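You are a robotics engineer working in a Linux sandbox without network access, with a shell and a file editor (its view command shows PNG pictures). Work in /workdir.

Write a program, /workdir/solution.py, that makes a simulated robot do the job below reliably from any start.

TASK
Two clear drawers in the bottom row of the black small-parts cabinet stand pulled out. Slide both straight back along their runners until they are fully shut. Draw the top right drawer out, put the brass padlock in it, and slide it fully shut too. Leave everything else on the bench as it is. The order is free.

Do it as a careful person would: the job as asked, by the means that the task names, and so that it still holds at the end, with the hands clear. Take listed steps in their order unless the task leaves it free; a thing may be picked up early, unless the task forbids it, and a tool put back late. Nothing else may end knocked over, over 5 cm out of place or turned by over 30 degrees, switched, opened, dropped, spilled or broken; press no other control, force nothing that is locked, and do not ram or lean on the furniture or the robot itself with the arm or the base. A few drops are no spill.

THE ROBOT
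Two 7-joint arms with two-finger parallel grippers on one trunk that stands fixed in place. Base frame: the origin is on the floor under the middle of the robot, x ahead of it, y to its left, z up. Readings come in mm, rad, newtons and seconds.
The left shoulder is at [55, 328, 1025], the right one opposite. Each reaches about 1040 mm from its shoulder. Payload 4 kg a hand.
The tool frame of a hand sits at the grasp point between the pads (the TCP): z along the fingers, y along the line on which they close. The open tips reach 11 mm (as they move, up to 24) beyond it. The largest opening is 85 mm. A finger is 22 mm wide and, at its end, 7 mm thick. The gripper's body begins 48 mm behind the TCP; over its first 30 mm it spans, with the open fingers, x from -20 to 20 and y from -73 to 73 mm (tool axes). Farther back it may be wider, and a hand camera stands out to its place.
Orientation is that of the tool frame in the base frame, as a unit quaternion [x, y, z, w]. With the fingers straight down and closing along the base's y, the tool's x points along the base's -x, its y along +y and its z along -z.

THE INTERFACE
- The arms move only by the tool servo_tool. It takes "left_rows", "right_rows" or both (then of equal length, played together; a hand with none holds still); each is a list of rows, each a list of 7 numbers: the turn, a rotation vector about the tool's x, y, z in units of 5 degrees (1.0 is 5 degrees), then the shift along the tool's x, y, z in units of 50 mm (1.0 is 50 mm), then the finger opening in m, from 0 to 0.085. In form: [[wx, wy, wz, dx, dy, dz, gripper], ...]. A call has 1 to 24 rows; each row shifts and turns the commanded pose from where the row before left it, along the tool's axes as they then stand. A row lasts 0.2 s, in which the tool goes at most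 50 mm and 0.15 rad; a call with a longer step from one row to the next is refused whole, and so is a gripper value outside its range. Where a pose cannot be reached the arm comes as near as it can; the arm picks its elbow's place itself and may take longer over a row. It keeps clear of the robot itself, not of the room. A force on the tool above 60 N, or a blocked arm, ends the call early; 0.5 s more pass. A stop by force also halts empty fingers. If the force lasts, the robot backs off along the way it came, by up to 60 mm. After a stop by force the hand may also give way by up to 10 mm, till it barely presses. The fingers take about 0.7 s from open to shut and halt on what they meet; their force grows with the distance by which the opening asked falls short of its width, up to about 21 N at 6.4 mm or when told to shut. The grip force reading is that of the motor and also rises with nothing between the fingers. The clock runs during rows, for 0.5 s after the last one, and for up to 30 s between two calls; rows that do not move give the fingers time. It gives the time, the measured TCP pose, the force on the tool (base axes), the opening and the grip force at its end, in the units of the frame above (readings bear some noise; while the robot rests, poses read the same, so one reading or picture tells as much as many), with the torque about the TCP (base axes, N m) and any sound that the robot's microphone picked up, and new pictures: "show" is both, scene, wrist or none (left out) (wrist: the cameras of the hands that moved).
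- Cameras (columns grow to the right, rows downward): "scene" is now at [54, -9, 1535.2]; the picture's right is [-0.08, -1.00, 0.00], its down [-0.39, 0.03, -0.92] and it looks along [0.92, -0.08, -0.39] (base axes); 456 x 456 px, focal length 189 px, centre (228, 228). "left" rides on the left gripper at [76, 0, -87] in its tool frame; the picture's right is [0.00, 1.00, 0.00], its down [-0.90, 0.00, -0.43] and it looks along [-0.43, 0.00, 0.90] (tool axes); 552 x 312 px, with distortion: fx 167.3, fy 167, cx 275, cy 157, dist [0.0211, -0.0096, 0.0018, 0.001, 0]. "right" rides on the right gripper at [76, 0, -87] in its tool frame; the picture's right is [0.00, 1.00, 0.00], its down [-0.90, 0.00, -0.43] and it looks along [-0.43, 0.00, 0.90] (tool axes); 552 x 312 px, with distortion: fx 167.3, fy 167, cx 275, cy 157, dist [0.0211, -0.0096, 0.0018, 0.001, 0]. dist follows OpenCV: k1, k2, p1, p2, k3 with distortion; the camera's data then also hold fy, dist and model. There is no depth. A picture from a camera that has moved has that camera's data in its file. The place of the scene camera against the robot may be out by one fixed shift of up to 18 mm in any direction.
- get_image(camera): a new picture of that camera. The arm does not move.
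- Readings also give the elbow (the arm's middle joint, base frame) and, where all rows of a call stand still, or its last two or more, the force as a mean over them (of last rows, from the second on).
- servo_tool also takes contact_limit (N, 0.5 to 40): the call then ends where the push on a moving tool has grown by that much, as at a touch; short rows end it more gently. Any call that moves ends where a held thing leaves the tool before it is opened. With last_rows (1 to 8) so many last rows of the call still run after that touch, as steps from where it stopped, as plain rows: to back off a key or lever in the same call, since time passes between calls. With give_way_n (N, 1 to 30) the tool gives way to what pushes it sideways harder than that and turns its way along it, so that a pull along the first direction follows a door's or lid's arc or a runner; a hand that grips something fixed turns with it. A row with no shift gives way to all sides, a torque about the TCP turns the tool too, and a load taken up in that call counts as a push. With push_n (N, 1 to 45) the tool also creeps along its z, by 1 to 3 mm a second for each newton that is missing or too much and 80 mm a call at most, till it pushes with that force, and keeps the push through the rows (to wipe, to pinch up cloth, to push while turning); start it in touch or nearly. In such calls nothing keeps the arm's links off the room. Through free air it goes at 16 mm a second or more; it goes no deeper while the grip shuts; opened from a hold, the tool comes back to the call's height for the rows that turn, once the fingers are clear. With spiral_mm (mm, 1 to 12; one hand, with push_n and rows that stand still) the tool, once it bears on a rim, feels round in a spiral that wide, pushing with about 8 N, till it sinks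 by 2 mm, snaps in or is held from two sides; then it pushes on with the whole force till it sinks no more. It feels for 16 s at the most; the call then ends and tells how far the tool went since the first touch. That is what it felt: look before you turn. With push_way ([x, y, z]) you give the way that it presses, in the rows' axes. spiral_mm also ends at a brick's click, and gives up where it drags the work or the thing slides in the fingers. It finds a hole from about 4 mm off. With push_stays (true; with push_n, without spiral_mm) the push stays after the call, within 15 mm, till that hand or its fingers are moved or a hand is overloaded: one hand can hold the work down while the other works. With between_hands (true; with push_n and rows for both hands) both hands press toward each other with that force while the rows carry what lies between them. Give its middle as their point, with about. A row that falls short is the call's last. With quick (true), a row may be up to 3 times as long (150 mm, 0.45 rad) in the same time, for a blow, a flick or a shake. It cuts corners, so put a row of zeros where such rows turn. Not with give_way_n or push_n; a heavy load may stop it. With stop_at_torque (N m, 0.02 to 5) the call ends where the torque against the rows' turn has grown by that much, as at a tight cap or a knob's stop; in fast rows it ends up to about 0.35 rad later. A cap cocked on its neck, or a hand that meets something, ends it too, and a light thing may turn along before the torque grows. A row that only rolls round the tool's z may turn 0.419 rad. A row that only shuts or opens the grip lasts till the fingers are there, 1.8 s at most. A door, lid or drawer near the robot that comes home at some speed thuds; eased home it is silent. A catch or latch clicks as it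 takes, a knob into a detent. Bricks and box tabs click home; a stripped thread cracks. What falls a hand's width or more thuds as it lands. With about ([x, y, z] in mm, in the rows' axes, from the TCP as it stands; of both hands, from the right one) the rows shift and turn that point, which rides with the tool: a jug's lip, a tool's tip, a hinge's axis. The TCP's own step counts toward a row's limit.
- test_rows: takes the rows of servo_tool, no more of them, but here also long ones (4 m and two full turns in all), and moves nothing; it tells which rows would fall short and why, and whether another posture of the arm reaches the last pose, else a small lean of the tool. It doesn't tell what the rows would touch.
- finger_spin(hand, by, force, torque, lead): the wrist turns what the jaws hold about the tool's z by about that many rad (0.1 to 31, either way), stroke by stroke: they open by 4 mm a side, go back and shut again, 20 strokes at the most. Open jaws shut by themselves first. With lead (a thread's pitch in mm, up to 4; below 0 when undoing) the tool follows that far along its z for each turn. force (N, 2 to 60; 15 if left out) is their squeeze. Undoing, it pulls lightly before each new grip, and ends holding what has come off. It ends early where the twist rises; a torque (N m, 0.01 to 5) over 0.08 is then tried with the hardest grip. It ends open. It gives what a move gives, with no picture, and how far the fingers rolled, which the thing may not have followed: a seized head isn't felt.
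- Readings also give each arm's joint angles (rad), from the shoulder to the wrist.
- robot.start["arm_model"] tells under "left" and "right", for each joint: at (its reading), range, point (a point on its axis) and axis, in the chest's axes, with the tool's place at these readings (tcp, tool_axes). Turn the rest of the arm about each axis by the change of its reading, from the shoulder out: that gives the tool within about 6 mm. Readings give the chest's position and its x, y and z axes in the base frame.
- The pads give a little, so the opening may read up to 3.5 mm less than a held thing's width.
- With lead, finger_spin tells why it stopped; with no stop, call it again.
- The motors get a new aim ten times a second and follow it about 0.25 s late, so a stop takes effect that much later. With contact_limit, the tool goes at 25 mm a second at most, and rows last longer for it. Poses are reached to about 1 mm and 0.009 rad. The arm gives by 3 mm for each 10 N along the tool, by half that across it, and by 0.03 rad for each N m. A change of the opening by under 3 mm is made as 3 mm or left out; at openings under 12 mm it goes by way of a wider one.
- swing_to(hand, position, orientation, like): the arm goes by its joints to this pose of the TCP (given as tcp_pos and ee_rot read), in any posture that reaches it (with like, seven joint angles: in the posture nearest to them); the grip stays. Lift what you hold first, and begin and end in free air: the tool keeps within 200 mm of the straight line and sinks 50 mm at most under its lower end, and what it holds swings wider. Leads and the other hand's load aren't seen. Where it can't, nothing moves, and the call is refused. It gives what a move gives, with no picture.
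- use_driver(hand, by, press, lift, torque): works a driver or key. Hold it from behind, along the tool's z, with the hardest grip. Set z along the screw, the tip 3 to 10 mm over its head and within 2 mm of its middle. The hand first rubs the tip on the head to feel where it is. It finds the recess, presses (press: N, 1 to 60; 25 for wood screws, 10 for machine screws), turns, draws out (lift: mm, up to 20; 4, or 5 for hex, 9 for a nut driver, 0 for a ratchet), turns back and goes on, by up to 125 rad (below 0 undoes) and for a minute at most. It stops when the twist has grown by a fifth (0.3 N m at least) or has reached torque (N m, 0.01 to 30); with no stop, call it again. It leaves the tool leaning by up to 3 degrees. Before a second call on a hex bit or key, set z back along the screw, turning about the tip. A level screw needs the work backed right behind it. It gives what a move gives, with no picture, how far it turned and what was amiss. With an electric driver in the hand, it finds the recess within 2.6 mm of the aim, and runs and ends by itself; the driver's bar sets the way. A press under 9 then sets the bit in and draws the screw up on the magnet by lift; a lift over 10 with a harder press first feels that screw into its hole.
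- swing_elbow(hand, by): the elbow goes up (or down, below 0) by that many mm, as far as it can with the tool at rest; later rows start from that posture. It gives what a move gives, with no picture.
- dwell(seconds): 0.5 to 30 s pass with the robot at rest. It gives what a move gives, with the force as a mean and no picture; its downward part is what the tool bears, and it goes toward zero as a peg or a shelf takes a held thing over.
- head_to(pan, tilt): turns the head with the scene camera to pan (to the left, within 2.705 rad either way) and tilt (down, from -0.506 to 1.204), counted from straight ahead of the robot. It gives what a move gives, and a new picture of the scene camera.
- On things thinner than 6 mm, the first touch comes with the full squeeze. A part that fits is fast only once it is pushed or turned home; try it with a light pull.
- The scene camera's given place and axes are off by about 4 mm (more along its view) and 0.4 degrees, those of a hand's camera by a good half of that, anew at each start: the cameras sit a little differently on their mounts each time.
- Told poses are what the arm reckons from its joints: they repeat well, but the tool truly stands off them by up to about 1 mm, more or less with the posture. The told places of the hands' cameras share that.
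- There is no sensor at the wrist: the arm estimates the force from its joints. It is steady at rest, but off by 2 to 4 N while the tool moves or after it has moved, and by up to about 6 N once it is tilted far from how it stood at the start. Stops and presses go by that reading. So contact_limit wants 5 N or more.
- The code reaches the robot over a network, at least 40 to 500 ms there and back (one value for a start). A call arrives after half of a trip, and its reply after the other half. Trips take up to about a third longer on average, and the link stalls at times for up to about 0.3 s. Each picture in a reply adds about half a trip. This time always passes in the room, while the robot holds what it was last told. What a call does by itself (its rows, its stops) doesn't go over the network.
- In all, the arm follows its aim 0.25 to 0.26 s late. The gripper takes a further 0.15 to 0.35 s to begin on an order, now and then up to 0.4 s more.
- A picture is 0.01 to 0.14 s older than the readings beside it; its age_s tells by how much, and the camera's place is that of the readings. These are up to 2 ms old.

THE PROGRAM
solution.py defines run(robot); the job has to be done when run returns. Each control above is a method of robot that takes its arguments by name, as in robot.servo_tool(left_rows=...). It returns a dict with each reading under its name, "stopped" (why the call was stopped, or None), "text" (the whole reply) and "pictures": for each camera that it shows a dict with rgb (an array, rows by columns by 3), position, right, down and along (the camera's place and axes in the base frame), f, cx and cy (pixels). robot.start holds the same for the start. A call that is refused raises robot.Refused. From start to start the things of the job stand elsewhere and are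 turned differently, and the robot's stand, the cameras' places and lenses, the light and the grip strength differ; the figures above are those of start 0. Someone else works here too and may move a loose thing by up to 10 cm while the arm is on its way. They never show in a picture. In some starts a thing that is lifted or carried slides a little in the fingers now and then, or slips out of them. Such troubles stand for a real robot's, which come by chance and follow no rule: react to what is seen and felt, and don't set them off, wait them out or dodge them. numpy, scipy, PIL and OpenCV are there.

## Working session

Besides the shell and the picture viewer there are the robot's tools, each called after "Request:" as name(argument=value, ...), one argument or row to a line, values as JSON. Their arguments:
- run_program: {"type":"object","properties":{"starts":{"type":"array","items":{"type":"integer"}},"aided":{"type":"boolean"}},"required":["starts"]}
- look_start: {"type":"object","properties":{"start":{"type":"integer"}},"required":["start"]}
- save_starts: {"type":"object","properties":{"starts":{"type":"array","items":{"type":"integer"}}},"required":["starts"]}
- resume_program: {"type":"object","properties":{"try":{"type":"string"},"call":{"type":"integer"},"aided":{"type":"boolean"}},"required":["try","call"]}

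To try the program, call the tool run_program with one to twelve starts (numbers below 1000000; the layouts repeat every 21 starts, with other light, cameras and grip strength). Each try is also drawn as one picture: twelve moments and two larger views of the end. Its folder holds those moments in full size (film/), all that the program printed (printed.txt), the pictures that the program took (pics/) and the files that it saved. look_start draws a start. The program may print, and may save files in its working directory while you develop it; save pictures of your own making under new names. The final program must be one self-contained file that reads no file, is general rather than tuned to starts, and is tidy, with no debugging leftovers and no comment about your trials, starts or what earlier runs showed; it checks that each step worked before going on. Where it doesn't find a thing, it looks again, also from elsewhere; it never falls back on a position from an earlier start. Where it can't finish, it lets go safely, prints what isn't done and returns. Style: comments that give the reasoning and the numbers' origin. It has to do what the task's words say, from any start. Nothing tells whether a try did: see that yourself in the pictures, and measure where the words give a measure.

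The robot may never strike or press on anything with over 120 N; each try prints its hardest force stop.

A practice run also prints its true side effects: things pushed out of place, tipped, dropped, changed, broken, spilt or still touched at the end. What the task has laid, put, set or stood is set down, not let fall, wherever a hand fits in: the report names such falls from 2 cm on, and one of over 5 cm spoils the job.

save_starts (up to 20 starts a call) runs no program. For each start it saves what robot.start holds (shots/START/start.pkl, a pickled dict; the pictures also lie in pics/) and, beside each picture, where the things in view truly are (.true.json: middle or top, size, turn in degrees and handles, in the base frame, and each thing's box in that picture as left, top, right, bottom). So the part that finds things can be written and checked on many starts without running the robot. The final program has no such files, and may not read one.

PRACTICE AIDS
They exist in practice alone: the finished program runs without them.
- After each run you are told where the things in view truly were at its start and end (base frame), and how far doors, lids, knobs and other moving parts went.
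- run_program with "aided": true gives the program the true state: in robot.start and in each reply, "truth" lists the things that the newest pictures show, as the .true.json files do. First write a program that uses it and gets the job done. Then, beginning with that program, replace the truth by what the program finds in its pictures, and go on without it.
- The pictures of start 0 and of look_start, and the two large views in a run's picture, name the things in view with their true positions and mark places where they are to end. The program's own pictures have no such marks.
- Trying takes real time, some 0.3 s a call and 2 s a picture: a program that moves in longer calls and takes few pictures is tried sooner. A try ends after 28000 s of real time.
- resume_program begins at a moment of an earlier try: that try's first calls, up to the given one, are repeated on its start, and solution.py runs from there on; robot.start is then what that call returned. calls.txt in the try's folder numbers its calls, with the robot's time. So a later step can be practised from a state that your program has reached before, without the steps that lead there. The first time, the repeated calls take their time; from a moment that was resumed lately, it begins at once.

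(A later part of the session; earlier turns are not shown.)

```bash
cd /workdir && cat src/f_lock.py src/g_room.py src/h_plans.py
```

```text
# ---------------------------------------------------------------- the padlock

LOCK = np.array([36.0, 40.0, 15.0])     # its body: length, width, thickness
SHACKLE = np.array([26.0, 28.0])        # how far the shackle stands out of it, and how wide


class Padlock:
    """A padlock that lies flat: its body's middle on the bench, and its shackle's heading."""

    def __init__(self, place, heading):
        self.place, self.heading = np.asarray(place, float), heading
        self.axes = np.array([level(heading), level(heading + 90), UP])

    def world(self, points):
        return self.place + np.asarray(points, float) @ self.axes

    def corners(self):
        """The body's corners and the end of the shackle."""
        body = np.array(list(itertools.product((-0.5, 0.5), (-0.5, 0.5), (0, 1)))) * LOCK
        return self.world([*body, (LOCK[0] / 2 + SHACKLE[0], 0, LOCK[2] / 2)])

    def covers(self, ground, margin):
        along, across, _ = np.moveaxis((ground - self.place) @ self.axes.T, -1, 0)
        return ((np.abs(along - SHACKLE[0] / 2) < (LOCK[0] + SHACKLE[0]) / 2 + margin)
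                & (np.abs(across) < LOCK[1] / 2 + margin))

    def likeness(self, picture):
        """How well a picture bears this padlock out (0 to 1), and how much of it is in view.

        Wanted: brass all over the top, brass that ends at the body's outline, and steel
        along the shackle with none beside it.
        """
        eye = (picture.place - self.place) @ self.axes.T
        spread = np.linspace(-0.36, 0.36, 9)[:, None]
        top = np.hstack([spread, spread * (-1) ** np.arange(9)[:, None], np.ones((9, 1))]) * LOCK
        inner, outer = [], []
        for normal in np.array([(1, 0, 0), (-1, 0, 0), (0, 1, 0), (0, -1, 0)]):
            # On a side that faces the camera the outline is the lower edge.
            height = 0.0 if eye @ normal > LOCK @ np.abs(normal) / 2 else LOCK[2]
            edge = (normal / 2 + spread * np.cross(UP, normal)) * LOCK + UP * height
            inner.append(edge - 2.5 * normal)
            outer.append(edge + 2.5 * normal)
        bend = np.radians(np.linspace(-110, 110, 9))
        bows = [np.column_stack([LOCK[0] / 2 + SHACKLE[0] - SHACKLE[1] / 2 + radius * np.cos(bend),
                                 radius * np.sin(bend), np.full(9, LOCK[2] / 2)]) for radius in (11, 3, 19)]
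        brass, seen = picture.sample(picture.brass, self.world([top, *inner, *outer]))
        steel, also_seen = picture.sample(picture.steel, self.world(bows))
        shape = (brass[1:5] - brass[5:]).mean() * brass[0].mean()
        shackle = (steel[0] - steel[1:].mean(0)).mean()
        return 0.7 * shape + 0.3 * shackle, np.vstack([seen, also_seen]).mean()


def fit_padlock(place, pictures):
    """The padlock that best explains the brass near a place, and its likeness."""
    def misfit(guess):
        lock = Padlock([*guess[:2], place[2]], guess[2] * 2)      # half degrees weigh about like mm
        likeness, seen = np.array([lock.likeness(picture) for picture in pictures]).T
        return -(likeness * seen).sum() / max(seen.sum(), 1.0)

    starts = sorted(([*place[:2], heading / 2] for heading in range(0, 360, 15)), key=misfit)
    best = min((optimize.minimize(misfit, start, method="Nelder-Mead", options={
        "initial_simplex": start + 4 * np.eye(4, 3, -1), "xatol": 0.2, "fatol": 1e-3})
        for start in starts[:6]), key=lambda result: result.fun)
    return Padlock([*best.x[:2], place[2]], wrapped(best.x[2] * 2)), -best.fun


def find_padlocks(bench, pictures):
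    """Padlocks that these pictures may show on the bench, the likeliest first."""
    total, count = 0.0, 0.0
    for picture in pictures:
        brass, seen = picture.sample(picture.brass, bench.ground + UP * LOCK[2] * 0.7)
        total, count = total + brass * seen, count + seen
    brass = (total / np.maximum(count, 1)).astype(np.float32)
    # A patch of the body's size with little brass around it.
    patch = 1.5 * cv2.blur(brass, (5, 5)) - 1.5 * cv2.blur(brass, (15, 15))
    patch[~bench.outline()] = 0
    peaks = np.argwhere((patch == ndimage.maximum_filter(patch, 9)) & (patch > 0.35))
    found = []
    for cell in sorted(map(tuple, peaks), key=lambda cell: -patch[cell])[:4]:
        place = bench.ground[cell]
        showing = [picture for picture in pictures if picture.sample(picture.brass, place[None, None])[1].all()]
        if showing:
            found.append(fit_padlock(place, showing))
    return sorted(found, key=lambda pair: -pair[1])


# --------------------------------------------------------- room for the arms

FREE = 35.0      # room that a swing by the joints wants, as its path is only known roughly
AMPLE = 20.0     # more room than this makes a straight move no safer


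class Room:
    """How much room an arm has from the cabinet, the bench, its clutter and the other arm."""

    def __init__(self, body, bench, drawers, lock):
        self.body, self.bench, self.cabinet = body, bench, bench.cabinet
        self.drawers = drawers            # (column, row): how far it stands out
        leave_out = lock.covers(bench.ground, 12) if lock else False     # 12: its shadow in a slanted view
        self.things = bench.things(leave_out)
        self.distance = ndimage.distance_transform_edt(~self.things) * bench.CELL

    def boxes(self, but_for):
        """Opposite corners, in the cabinet's frame, of everything firm."""
        half, depth, height = CABINET * (0.5, 1, 1)
        boxes = [((-half, -depth, 0), (half, 0, height)),
                 ((-half, -depth, 0), (half, -50, height + 45)),          # what may lie on top
                 ((-5e3, -5e3, -5e3), (5e3, -depth, 5e3))]                # the wall
        boxes += [((COLUMNS[0] - TAB[0] / 2, 0, row + TAB[2] - 2), (COLUMNS[3] + TAB[0] / 2, TAB[1], row + TAB[2] + 2))
                  for row in ROWS]
        boxes += [((COLUMNS[column] - FRONT[0] / 2, 0, ROWS[row] - RIM),
                   (COLUMNS[column] + FRONT[0] / 2, out + TAB[1], ROWS[row] + RIM))
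                  for (column, row), out in self.drawers.items() if (column, row) != but_for]
        return np.array(boxes, float)

    def of_postures(self, side, postures, opening, pose=None, touching=False, but_for=None, load=None):
        """The room in each posture, and minus infinity where something firm is in the way.

        With `touching` the pads may meet firm things. `load` holds points in the tool frame.
        """
        centres, radii = self.body.arms[side].spheres(postures, opening, pose)
        if load is not None:
            centres = np.concatenate([pose[0][:, None] + load @ pose[1].transpose(0, 2, 1), centres], 1)
            radii = np.r_[np.full(len(load), 3.0), radii]
        local = self.cabinet.local(centres)
        firm = local[..., 2].copy()                                        # the bench top
        for low, high in self.boxes(but_for):
            firm = np.minimum(firm, np.linalg.norm(local - np.clip(local, low, high), axis=2))
        other = SIDES[side == "left"]
        for centre, radius in [*zip(*(part[-20::2] for part in self.body.spheres(other))),
                               (self.body.pose(other)[0], 110.0)]:
            firm = np.minimum(firm, np.linalg.norm(centres - centre, axis=2) - radius - 20)
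        firm = np.minimum(firm, np.hypot(centres[..., 0], centres[..., 1]) - 150)      # the trunk
        skipped = (PADS + (0 if load is None else len(load))) * touching
        firm = (firm - radii)[:, skipped:].min(1)
        cells = (local - self.bench.LOW) / self.bench.CELL
        inside = np.clip(np.round(cells), 0, np.array(self.bench.SHAPE) - 1).astype(int)
        loose = np.hypot(self.distance[tuple(np.moveaxis(inside, 2, 0))],
                         np.linalg.norm(cells - inside, axis=2) * self.bench.CELL) - radii
        # Firm things are known to 3 mm and the clutter only roughly, hence the 10 mm in their favour.
        return np.where(firm < 3, -np.inf, np.minimum(loose.min(1), firm + 10))

    def of_ways(self, side, ways, opening, **options):
        """The least room along each way (poses joined by straight moves); minus infinity if out of reach."""
        arm = self.body.arms[side]
        rooms = np.full(len(ways), -np.inf)
        hopeful = [i for i, way in enumerate(ways) if arm.within_reach(*stacked(way)).all()]
        if hopeful:
            fine = [fine_steps(ways[i], 30.0, 15.0) for i in hopeful]
            pose = stacked([step for way in fine for step in way])
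            postures, sound = arm.inverse(*pose)
            room = np.where(sound & arm.within_reach(*pose),
                            self.of_postures(side, postures, opening, pose, **options), -np.inf)
            rooms[hopeful] = np.minimum.reduceat(room, np.cumsum([0] + [len(way) for way in fine[:-1]]))
        return rooms

    def stand_off(self, side, pose, opening, **options):
        """The nearest pose in free air with a good straight way to this one, or None."""
        place, tool = pose
        back = level(heading_of(tool[:, 1]) - 90)
        out = self.cabinet.axes[1]
        # A flatter hand reaches higher, so some of the poses also raise the fingers.
        flatter = tool @ Rotation.from_rotvec([0, 25, 0], degrees=True).as_matrix()
        ends = [(place + distance * way / np.linalg.norm(way), end_tool)
                for distance in (0, 50, 100, 150, 210) for end_tool in (tool, flatter)
                for way in (UP, UP + 0.5 * back, UP + 0.5 * out, -tool[:, 2], out)]
        rooms = np.minimum(self.of_ways(side, [[pose, end] for end in ends], opening, touching=True, **options), AMPLE)
        rooms[self.of_ways(side, [[end] for end in ends], opening) < FREE + 3] = -np.inf
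        best = np.argmax(rooms - 0.05 * np.arange(len(ends)))
        return ends[best] if np.isfinite(rooms[best]) else None


# ---------------------------------------------------------------------- plans

TOP_RIGHT = (3, 3)


def best_first(scored, least=-12.0):
    """Plans from (room, cost, plan), the best first.

    The map makes things some 15 mm bigger than they are, so slightly less than no
    room is still a last resort.
    """
    ranked = sorted((entry for entry in scored if entry[0] > least), key=lambda e: e[1] - min(e[0], AMPLE))
    return [plan for _, _, plan in ranked]


def plan_pushes(room, drawer):
    """Ways (side, start, end, away) to push a drawer home by its tab with shut fingertips.

    A steep hand clears the clutter in front; a flat or slanted one reaches farther.
    Past 45 degrees the camera would come to the face before the fingers.
    """
    cabinet, (column, row) = room.cabinet, drawer
    ways, costs = [], []
    for slant, last, aside in itertools.product(range(-45, 46, 15), (15, 25, 35, 42), (-14, 0, 14)):
        for first in {last, 42}:
            ways.append([tip_pose(cabinet.world(COLUMNS[column] + aside, TAB[1] + out, ROWS[row] + TAB[2] + up),
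                                  attitude(cabinet.heading + slant, pitch), 0)
                         for out, up, pitch in ((room.drawers[drawer] + 25, 1, first), (0, 1, last), (40, 8, last))])
            costs.append(0.15 * abs(slant) + 0.1 * abs(aside) + 0.1 * (first - last) + 0.05 * abs(last - 25))
    deeper = [[*way[:2], (way[1][0] - cabinet.axes[1] * 4, way[1][1]), way[2]] for way in ways]
    return best_first([entry for side in SIDES for entry in zip(
        room.of_ways(side, deeper, 0, touching=True, but_for=drawer), costs, [(side, *way) for way in ways])])


def plan_pulls(room, drawer):
    """Ways (side, before, at the tab, drawn out, away) to draw a drawer out, holding its tab's two ends."""
    cabinet, (column, row) = room.cabinet, drawer
    pitches = (10, 20, 0, 30)
    ways = []
    for pitch in pitches:
        # A pitched pad leads with its upper corner: that goes near the tab's height, 5 mm from the face.
        lean = np.sin(np.radians(pitch))
        ways.append([tip_pose(cabinet.world(COLUMNS[column], 5 + PAD * lean + out, ROWS[row] + TAB[2] - 8 * lean),
                              attitude(cabinet.heading, pitch), TAB[0]) for out in (45, 0, TRAVEL + 10, TRAVEL + 50)])
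    return best_first([entry for side in SIDES for entry in zip(
        room.of_ways(side, ways, OPEN, touching=True, but_for=drawer), range(len(ways)), [(side, *way) for way in ways])])


# Where two pads find opposite holds on a flat padlock: the hand's heading from the
# shackle's, the width, the middle between the holds, and a cost for being less sure.
HOLDS = [(0, 40, (0, 0), 0), (180, 40, (0, 0), 0),                           # the body's sides
         (90, 62, (13, 0), 3), (-90, 62, (13, 0), 3),                        # its base and the shackle
         (42, 54, (0, 0), 6), (-42, 54, (0, 0), 6),                          # two corners
         (67, 65, (12.5, 7), 8), (-113, 65, (12.5, 7), 8),                   # a corner and the shackle
         (-67, 65, (12.5, -7), 8), (113, 65, (12.5, -7), 8)]
PICK_PITCHES = (25, 30, 37, 45, 55, 65, 75, 85, 95)      # under 25 the wrist would meet the bench


class Grasp:
    """A way to hold the padlock, wherever it lies; `ahead` moves the pads along the hand's heading."""

    def __init__(self, hold, pitch, ahead=0.0, askew=0.0):
        turn, self.width, self.middle, cost = hold
        self.turn, self.pitch, self.ahead = turn + askew, pitch, ahead
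        self.opening = min(self.width + 24, OPEN)
        self.cost = cost + 0.4 * abs(askew)
        lock = Padlock(np.zeros(3), 0.0)
        place, tool = self.pose(lock)
        self.load = (lock.corners() - place) @ tool      # the padlock's corners in the tool frame

    def pose(self, lock):
        """The pads' lowest corners end 2 mm over the bench. Slanted pads bear behind their tips."""
        heading, slant = lock.heading + self.turn, np.cos(np.radians(self.pitch))
        tip = lock.world((*self.middle, 2 + PAD * abs(slant))) + level(heading) * (self.ahead + 12 * slant)
        return tip_pose(tip, attitude(heading, self.pitch), self.width)

    def above(self, lock, height):
        """Up from the grasp and a little back, from where the hand's camera sees the padlock."""
        place, tool = self.pose(lock)
        return place + (UP - 0.35 * level(lock.heading + self.turn)) * height, tool

    def way(self, lock):
        return [self.above(lock, 90), self.pose(lock)]

    def hang(self, pitch):
        """How far the held padlock hangs below the fingertips when the hand has this pitch."""
        tool = attitude(0, pitch)
        fingers = tool[2, 2] * tip_reach(self.width) - PAD * abs(tool[2, 0])
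        return fingers - (self.load @ tool[2]).min()


def finger_gap(pitch):
    """How far over a drawer's floor the fingertips stay when their links rest on its rims (by touch)."""
    return RIM - FLOOR - 45 * np.sin(np.radians(pitch))


def plan_releases(room, side):
    """For each pitch that this hand can have in the top right drawer: the poses over it and in it."""
    cabinet, (column, row) = room.cabinet, TOP_RIGHT
    releases = {}
    for pitch in (40, 45, 50, 55, 60, 65):
        # Halfway out, the padlock clears both the face and the drawer's front, however it is held.
        # Over the rim there is room for a padlock that has slid and hangs straight down.
        low = ROWS[row] + FLOOR + finger_gap(pitch) + PAD * np.cos(np.radians(pitch))
        ways = [[tip_pose(cabinet.world(COLUMNS[column], TRAVEL / 2, up), attitude(cabinet.heading, tilt), LOCK[1])
                 for up, tilt in ((ROWS[row] + RIM + 60, pitch - less), (low, pitch), (low - 8, pitch))]
                for less in (0, 6, 12, 18)]
        sound = room.of_ways(side, ways, LOCK[1], touching=True, but_for=TOP_RIGHT) > 0
        if sound.any():
            releases[pitch] = ways[np.argmax(sound)]
    return releases


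def stowing_grasps(releases):
    """Grasps that fit the drawer, each with its release and how far the padlock then has to drop.

    Only the hold across the body leaves the fingers room to open in there. They cannot
    reach the floor, so the hand changes its pitch on the way: one end of the padlock
    then hangs down and is set on the floor. The pads go toward the other end.
    """
    found = []
    for hold, pitch in itertools.product(HOLDS[:2], PICK_PITCHES):
        options = []
        for release_pitch, release in releases.items():
            grasp = Grasp(hold, pitch, 6.0 * np.sign(pitch - release_pitch) + (3 if hold[0] == 0 else -3))
            drop = finger_gap(release_pitch) - grasp.hang(release_pitch)
            if abs(pitch - release_pitch) <= 50:      # steeper, the padlock might stay upright
                options.append((grasp, release, max(drop, 0.0)))
        found += sorted(options, key=lambda option: option[2])[:1]
    return found


def plan_stowing(room, lock, grasps, most_drop):
    """Plans (side, grasp, release) that take the padlock from where it lies into the drawer."""
    scored = []
    for side in SIDES:
        fit = [entry for entry in grasps[side] if entry[2] <= most_drop]
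        rooms = room.of_ways(side, [grasp.way(lock) for grasp, _, _ in fit], LOCK[1] + 24, touching=True)
        scored += [(space, drop, (side, grasp, release)) for space, (grasp, release, drop) in zip(rooms, fit)]
    return scored


def plan_fetching(room, lock):
    """Plans (side, grasp) that pick the padlock up in any way."""
    scored = []
    for side, hold in itertools.product(SIDES, HOLDS):
        grasps = [Grasp(hold, pitch, askew=askew) for pitch in PICK_PITCHES[:-2] for askew in (0, -10, 10)]
        rooms = room.of_ways(side, [grasp.way(lock) for grasp in grasps], grasps[0].opening, touching=True)
        scored += [(space, grasp.cost + 0.04 * abs(grasp.pitch - 55), (side, grasp)) for space, grasp in zip(rooms, grasps)]
    return scored


def plan_rests(room, lock, side, grasp, grasps):
    """Places where a fetched padlock can lie so that a hand can stow it well, the best first."""
    bench = room.bench
    open_ground = ndimage.distance_transform_edt(bench.bare() & ~room.things.any(2)) * bench.CELL
    inland = ndimage.distance_transform_edt(bench.outline()) * bench.CELL
    # The padlock reaches 45 mm from its body's middle; from the edge it keeps a hand's width.
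    spots = bench.ground[::7, ::7][((open_ground > 45) & (inland > 80))[::7, ::7]]
    rests = [Padlock(spot, heading) for spot in spots for heading in range(0, 360, 20)]
    setting = room.of_ways(side, [[grasp.pose(rest)] for rest in rests], grasp.opening, touching=True)
    rests = [(space, rest) for space, rest in zip(np.minimum(setting, AMPLE), rests) if space > 0]
    worth = np.full(len(rests), -np.inf)
    for taker in SIDES:
        for taking, _, drop in sorted(grasps[taker], key=lambda entry: entry[2])[:5]:
            # The padlock may settle a little off, so the taker needs some reach to spare.
            reach = room.body.arms[taker].within_reach(*stacked([taking.above(rest, 130) for _, rest in rests]))
            hopeful = np.flatnonzero(reach & (worth < AMPLE - drop))
            rooms = room.of_ways(taker, [[taking.pose(rests[i][1])] for i in hopeful], taking.opening, touching=True)
            worth[hopeful] = np.maximum(worth[hopeful], np.where(rooms > 0, np.minimum(rooms, AMPLE) - drop, -np.inf))
    worth += [space - 0.02 * np.linalg.norm(rest.place - lock.place) - 0.03 * abs(wrapped(rest.heading - lock.heading))
              for space, rest in rests]
    return [rests[i][1] for i in np.argsort(-worth)[:12] if np.isfinite(worth[i])]


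def plan_carry(room, side, grasp, ways):
    """The first of these ways that is about as roomy as any, or None."""
    rooms = np.minimum(room.of_ways(side, ways, grasp.width, touching=True, load=grasp.load), AMPLE)
    best = np.argmax(rooms >= rooms.max() - 3)
    return ways[best] if rooms[best] > -12 else None


def ways_to_rest(grasp, lock, rest):
    """Low ways first: a padlock that slips out then has little to fall."""
    return [[grasp.above(lock, 25), grasp.above(lock, height), grasp.above(rest, height), grasp.above(rest, 25)]
            for height in (40, 70, 100, 130, 170, 210)]


def ways_to_drawer(cabinet, grasp, lock, over):
    """Low over the bench to a place beside or before the open drawer, up, and over it."""
    ways = []
    for height, aside in itertools.product((50, 90, 130, 170), ((-135, 20), (-135, 90), (-200, 60), (0, 150))):
        high = (over[0] + cabinet.axes[:2].T @ aside, over[1])
        low = (high[0] - UP * (cabinet.local(high[0])[2] - height - 30), over[1])
        lifted = [grasp.above(lock, 25), grasp.above(lock, min(height, 90))]
        ways.append([*lifted, (lifted[1][0] + UP * max(height - 90, 0), attitude(
            lock.heading + grasp.turn, min(grasp.pitch, 70))), low, high, over])
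    return ways
```

```bash
cd /workdir && cat dev/lib.py dev/t12.py dev/exp_common.py dev/exp2.py dev/collect.py dev/mont.py; ls runs; cat runs/012*/printed.txt | head -50
```

```text
import glob,pickle,time,sys
SRC=''.join(open(f).read() for f in sorted(glob.glob('/workdir/src/*.py')))
exec(compile(SRC,'SRC','exec'))
np.set_printoptions(precision=1,suppress=True,linewidth=170)
def collected():
    out={}
    for f in sorted(glob.glob('/workdir/runs/*/collect.pkl')):
        out[int(f.split('start')[1].split('/')[0])]=pickle.load(open(f,'rb'))
    return dict(sorted(out.items()))
def pose_of(f,side=None):
    side=side or f['cam']
    cen=f['spheres'][0]; n=len(cen)//2; cen=cen[:n] if side=='left' else cen[n:]
    h=hand_spheres(85.)[:,:3]; A=h[-17:]; B=cen[-29:-12]
    R=Rotation.align_vectors(B-B.mean(0),A-A.mean(0))[0].as_matrix()
    return B.mean(0)-R@A.mean(0),R
def respheres(f):
    H=hand_spheres(85.); cs=[];rs=[]
    n=len(f['spheres'][0])//2
    for k,side in enumerate(SIDES):
        p,R=pose_of(f,side); cs+=[p+H[:,:3]@R.T,f['spheres'][0][(k+1)*n-12:(k+1)*n]]; rs+=[H[:,3],np.full(12,50.)]
    return np.vstack(cs),np.concatenate(rs)
def pics(c,*tags):
    if 'shift' not in c:
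        c['shift']={s:camera_shift([(Picture(f['data'],((),())),pose_of(f)) for f in c['log'] if f['cam']==s][:2]) for s in SIDES}
    return [Picture(f['data'],respheres(f),0 if f['cam']=='scene' else pose_of(f)[1]@c['shift'][f['cam']]) for f in c['log'] if not tags or f['tag'] in tags]
def cab(c): return Cabinet(c['O'],heading_of(-c['a']))
def grid(ims,cols,path='view/m.png',scale=1):
    ims=[np.clip(i,0,255).astype(np.uint8) for i in ims]; ims=[np.dstack([i]*3) if i.ndim==2 else i for i in ims]
    h=max(i.shape[0] for i in ims);w=max(i.shape[1] for i in ims)
    W=np.zeros((h*((len(ims)+cols-1)//cols),w*cols,3),np.uint8)
    for k,i in enumerate(ims): W[k//cols*h:k//cols*h+i.shape[0],k%cols*w:k%cols*w+i.shape[1]]=i
    if scale!=1: W=cv2.resize(W,None,fx=scale,fy=scale,interpolation=cv2.INTER_CUBIC if scale>1 else cv2.INTER_AREA)
    cv2.imwrite('/workdir/'+path,W[:,:,::-1])

def true_lock(c):
    t=c['truth']['padlock']; d=level(t['yaw']+90); p=np.array(t['centre'],float)-13*d; p[2]=880
    return Padlock(p,wrapped(t['yaw']+90))

def bench_of(c,n=None):
    T=cab(c); B=Bench(T)
    for p in pics(c)[:n]:
        if p.shade.shape[0]>400: p.place=p.place+T.origin-fit_cabinet(T,[p])[0].origin
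        B.add(p)
    return B
exec(open('dev/lib.py').read())
C=collected()
class FakeRobot:
    def __init__(s,n): s.start=pickle.load(open(f'shots/{n}/start.pkl','rb'))
def fake_body(n):
    b=Body(FakeRobot(n)); b.reply=dict(b.reply)
    for side,k in (('left',1),('right',-1)):
        pose=(np.array([430,300*k,1370.]),attitude(0,30)); q,_=b.arms[side].inverse(*stacked([pose]))
        b.reply[side+'_tcp_pos']=pose[0]; b.reply[side+'_ee_rot']=Rotation.from_matrix(pose[1]).as_quat(); b.reply[side+'_joint angles']=q[0]
    return b
def hp(R,K): return f"h{wrapped(heading_of(R[:,1])+90-K.heading):.0f} p{np.degrees(np.arctan2(-R[2,2],R[2,0])):.0f}"
if __name__=='__main__':
  for s in map(int,sys.argv[1:]):
    c=C[s]; B=bench_of(c); K=B.cabinet; b=fake_body(s); L=true_lock(c)
    t=time.time(); room=Room(b,B,{(0,0):100,(1,0):100},L); print('== start',s,'room t',round(time.time()-t,1))
    for d in ((1,0),(0,0),(3,3)):
        if d==(3,3):
            P=plan_pulls(room,d); print(' pull',len(P),P and (P[0][0],hp(P[0][1][1],K))); room.drawers[d]=125
        t=time.time(); P=plan_pushes(room,d)
        if P:
            p=P[0]; print(' push',d,len(P),p[0],hp(p[1][1],K),hp(p[2][1],K),room.of_ways(p[0],[p[1:]],0,touching=True,but_for=d),[room.stand_off(p[0],p[k],0,but_for=d) is not None for k in (1,3)],round(time.time()-t,1))
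        else: print(' NO PUSH',d)
        if d!=(3,3): del room.drawers[d]
    t=time.time(); rel={k:plan_releases(room,k) for k in SIDES}; G={k:stowing_grasps(rel[k]) for k in SIDES}
    print(' releases',{k:list(v) for k,v in rel.items()},round(time.time()-t,1))
    if s==int(sys.argv[1]): print([(g.turn,g.pitch,g.ahead,round(d)) for g,_,d in G['right']])
    sc=plan_stowing(room,L,G,30); print(' direct',[(p[0],p[1].turn,p[1].pitch,round(r),round(d)) for r,d,p in sc if r>-12])
    t=time.time(); sc=plan_fetching(room,L); F=best_first(sc); R={id(p):r for r,_,p in sc}
    print(' fetch',len(F),[(p[0],p[1].turn,p[1].pitch,round(R[id(p)])) for p in F[:4]],round(time.time()-t,1))
    if F:
        t=time.time(); side,g=F[0]; rests=plan_rests(room,L,side,g,G); print(' rests',len(rests),round(time.time()-t,1))
        for r in rests[:1]:
            w=plan_carry(room,side,g,ways_to_rest(g,L,r)); sc=plan_stowing(room,r,G,30); D=best_first(sc)
            print('   ',K.local(r.place),r.heading,w and round(w[1][0][2]-g.pose(L)[0][2]),[(p[0],p[1].turn,p[1].pitch,round(r_),round(d)) for r_,d,p in sc if p is D[0]])
            w=plan_carry(room,D[0][0],D[0][1],ways_to_drawer(K,D[0][1],r,D[0][2][0])); print('   ',w and (K.local(w[3][0]),room.of_ways(D[0][0],[w],40,touching=True,load=D[0][1].load)))

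class X:
    def __init__(self,robot):
        self.robot=robot; self.b=Body(robot); self.T={}
        self.see(robot.start)
    def see(self,rep):
        for t in rep.get('truth',[]): self.T[t['name']]=t
    def pic(self,c):
        rep=self.robot.get_image(camera=c); self.see(rep); return rep
    def go(self,side,pose):
        q,ok=self.b.arms[side].inverse(*stacked([pose]))
        r=bool(ok[0]) and self.b.swing(side,pose,q[0])
        if not r: print('GO FAILED',side,pose[0],ok,self.b.reply['stopped'])
        return r
    def home(self,side): return self.go(side,(np.array([430,300*(1 if side=='left' else -1),1370.]),attitude(0,30)))
    def cab(self):
        tr=self.T['top right fixings cabinet drawer']; a=np.array(tr['axis'],float); a/=np.linalg.norm(a); r=np.cross(UP,a)
        O=np.array(tr['handles'][0])-a*(9+tr['now'])-r*145.5; O[2]=880
        return Cabinet(O,heading_of(-a))
    def lock(self):
        t=self.T['padlock']; d=level(t['yaw']+90); c=np.array(t['centre'],float)-13*d; c[2]=880
        return c,t['yaw']+90
    def st(self,side,tag=''):
        r=self.b.reply
        print(tag,'t',r['time'],'tcp',self.b.pose(side)[0],'w',r[side+'_gripper_width'],'F',r[side+'_contact_force'],'stop',r['stopped'],[l for l in r['text'].split('\n') if 'sound' in l.lower() or 'heard' in l.lower()])
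def tip_pose(tip,R,w): return tip-R[:,2]*tip_reach(w),R
np.set_printoptions(precision=1,suppress=True,linewidth=170)
def grasp_pose(c,h,p,w,ahead=0.,lift=2.):
    R=attitude(h,p)
    tip=c+level(h)*ahead+UP*(lift+PAD*abs(np.cos(np.radians(p))))
    return tip_pose(tip,R,w)

def run(robot):
    x=X(robot); b=x.b; s='right'; b.asked[s]=0
    x.pic(s); K=x.cab()
    R=attitude(K.heading,50)
    b.glide(s,[tip_pose(K.world(COLUMNS[3],60,231+55),R,40)],step=8); x.pic(s); print(x.T['padlock'])
    b.grip(s,50); robot.dwell(seconds=1); x.pic(s); print(x.T['padlock'])
    b.glide(s,[tip_pose(K.world(COLUMNS[3],90,340),attitude(K.heading,42),40)])

import pickle
def run(robot):
    b=Body(robot); T={}; log=[]
    def pic(c,tag):
        rep=robot.get_image(camera=c)
        for t in rep['truth']: T[t['name']]=t
        log.append(dict(tag=tag,cam=c,data=rep['pictures'][c],spheres=[np.concatenate(x) for x in zip(*map(b.spheres,SIDES))],truth=rep['truth']))
    def go(side,poses):
        q,ok=b.arms[side].inverse(*stacked(poses))
        for i in np.flatnonzero(ok)[:3]:
            if b.swing(side,poses[i],q[i]): return True
            print('swing failed',side,poses[i][0],b.reply['stopped'])
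        return False
    def view(target,dist,el,h):
        R=attitude(h,el+12-CAMERA_DIP)
        return target-dist*attitude(h,el)[:,2]-R@CAMERA_AT,R
    for t in robot.start['truth']: T[t['name']]=t
    home={s:(np.array([430,300*k,1370.]),attitude(0,30)) for s,k in (('left',1),('right',-1))}
    for s in SIDES: print('home',s,go(s,[home[s]]))
    for s in SIDES: pic(s,'home')
    pic('scene','home')
    tr=T['top right fixings cabinet drawer']; a=np.array(tr['axis'],float); a/=np.linalg.norm(a); r=np.cross(UP,a)
    O=np.array(tr['handles'][0])-a*9-r*145.5; O[2]=880
    near=lambda p:min(SIDES,key=lambda s:np.linalg.norm(b.arms[s].shoulder-p))
    s=near(O+r*100); h0=heading_of(-a)
    hr=heading_of(O-b.arms[s].shoulder)
    print('cab',go(s,[view(O+UP*170,d,e,h0+f*wrapped(hr-h0)) for d,e in ((300,25),(280,35),(250,35),(250,45)) for f in (.3,.5,.7)])); pic(s,'cab')
    for x in (-50,-300,-550):
        X=O+r*x+a*220; s2=near(X)
        if s2!=s: go(s,[home[s]])
        s=s2; hr=heading_of(X-b.arms[s].shoulder)
        print('top',go(s,[view(X,400,e,hr) for e in (85,80,75,70,65,60,55,50)])); pic(s,'top')
    P=np.array(T['padlock']['centre']); s2=near(P)
    if s2!=s: go(s,[home[s]])
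    s=s2; hr=heading_of(P-b.arms[s].shoulder)
    print('near',go(s,[view(P,290,e,hr) for e in (95,85,80,75,70,65,60,55,50,45)])); pic(s,'near')
    print('near',go(s,[view(P,300,e,hr+d) for d in (40,25,15) for e in (65,55,50)])); pic(s,'near')
    for f in log: f['data']={k:v for k,v in f['data'].items()}
    pickle.dump(dict(log=log,truth=T,O=O,a=a),open('collect.pkl','wb'))
import sys
from PIL import Image, ImageDraw
def mont(files,cols,scale=1,out='view/m.png'):
    ims=[Image.open(f).convert('RGB') for f in files]
    w=int(max(i.width for i in ims)*scale);h=int(max(i.height for i in ims)*scale)
    W=Image.new('RGB',(w*cols,h*((len(ims)+cols-1)//cols)))
    for k,(i,f) in enumerate(zip(ims,files)):
        i=i.resize((int(i.width*scale),int(i.height*scale)),Image.BICUBIC)
        ImageDraw.Draw(i).text((3,3),f.replace('runs/','').replace('pics/',''),fill=(255,0,255))
        W.paste(i,((k%cols)*w,(k//cols)*h))
    W.save(out)
if __name__=='__main__':
    mont(sys.argv[3:],int(sys.argv[1]),float(sys.argv[2]))
002_start1
004_start1
005_start1
006_start1
007_start12
007_start2
008_start0
008_start10
008_start13
008_start15
008_start18
008_start19
008_start3
008_start4
008_start5
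008_start7
009_start1
010_start1
011_start1
012_start1
{'name': 'padlock', 'centre': [871.0, -324.0, 1169.0], 'size': [40.0, 62.0, 15.0], 'yaw': -90.0, 'tilt': 48, 'foot_top_z': [1140.0, 1197.0]}
{'name': 'padlock', 'centre': [937.0, -325.0, 1118.0], 'size': [40.0, 62.0, 15.0], 'yaw': -90.0, 'tilt': 0, 'foot_top_z': [1111.0, 1126.0]}
```

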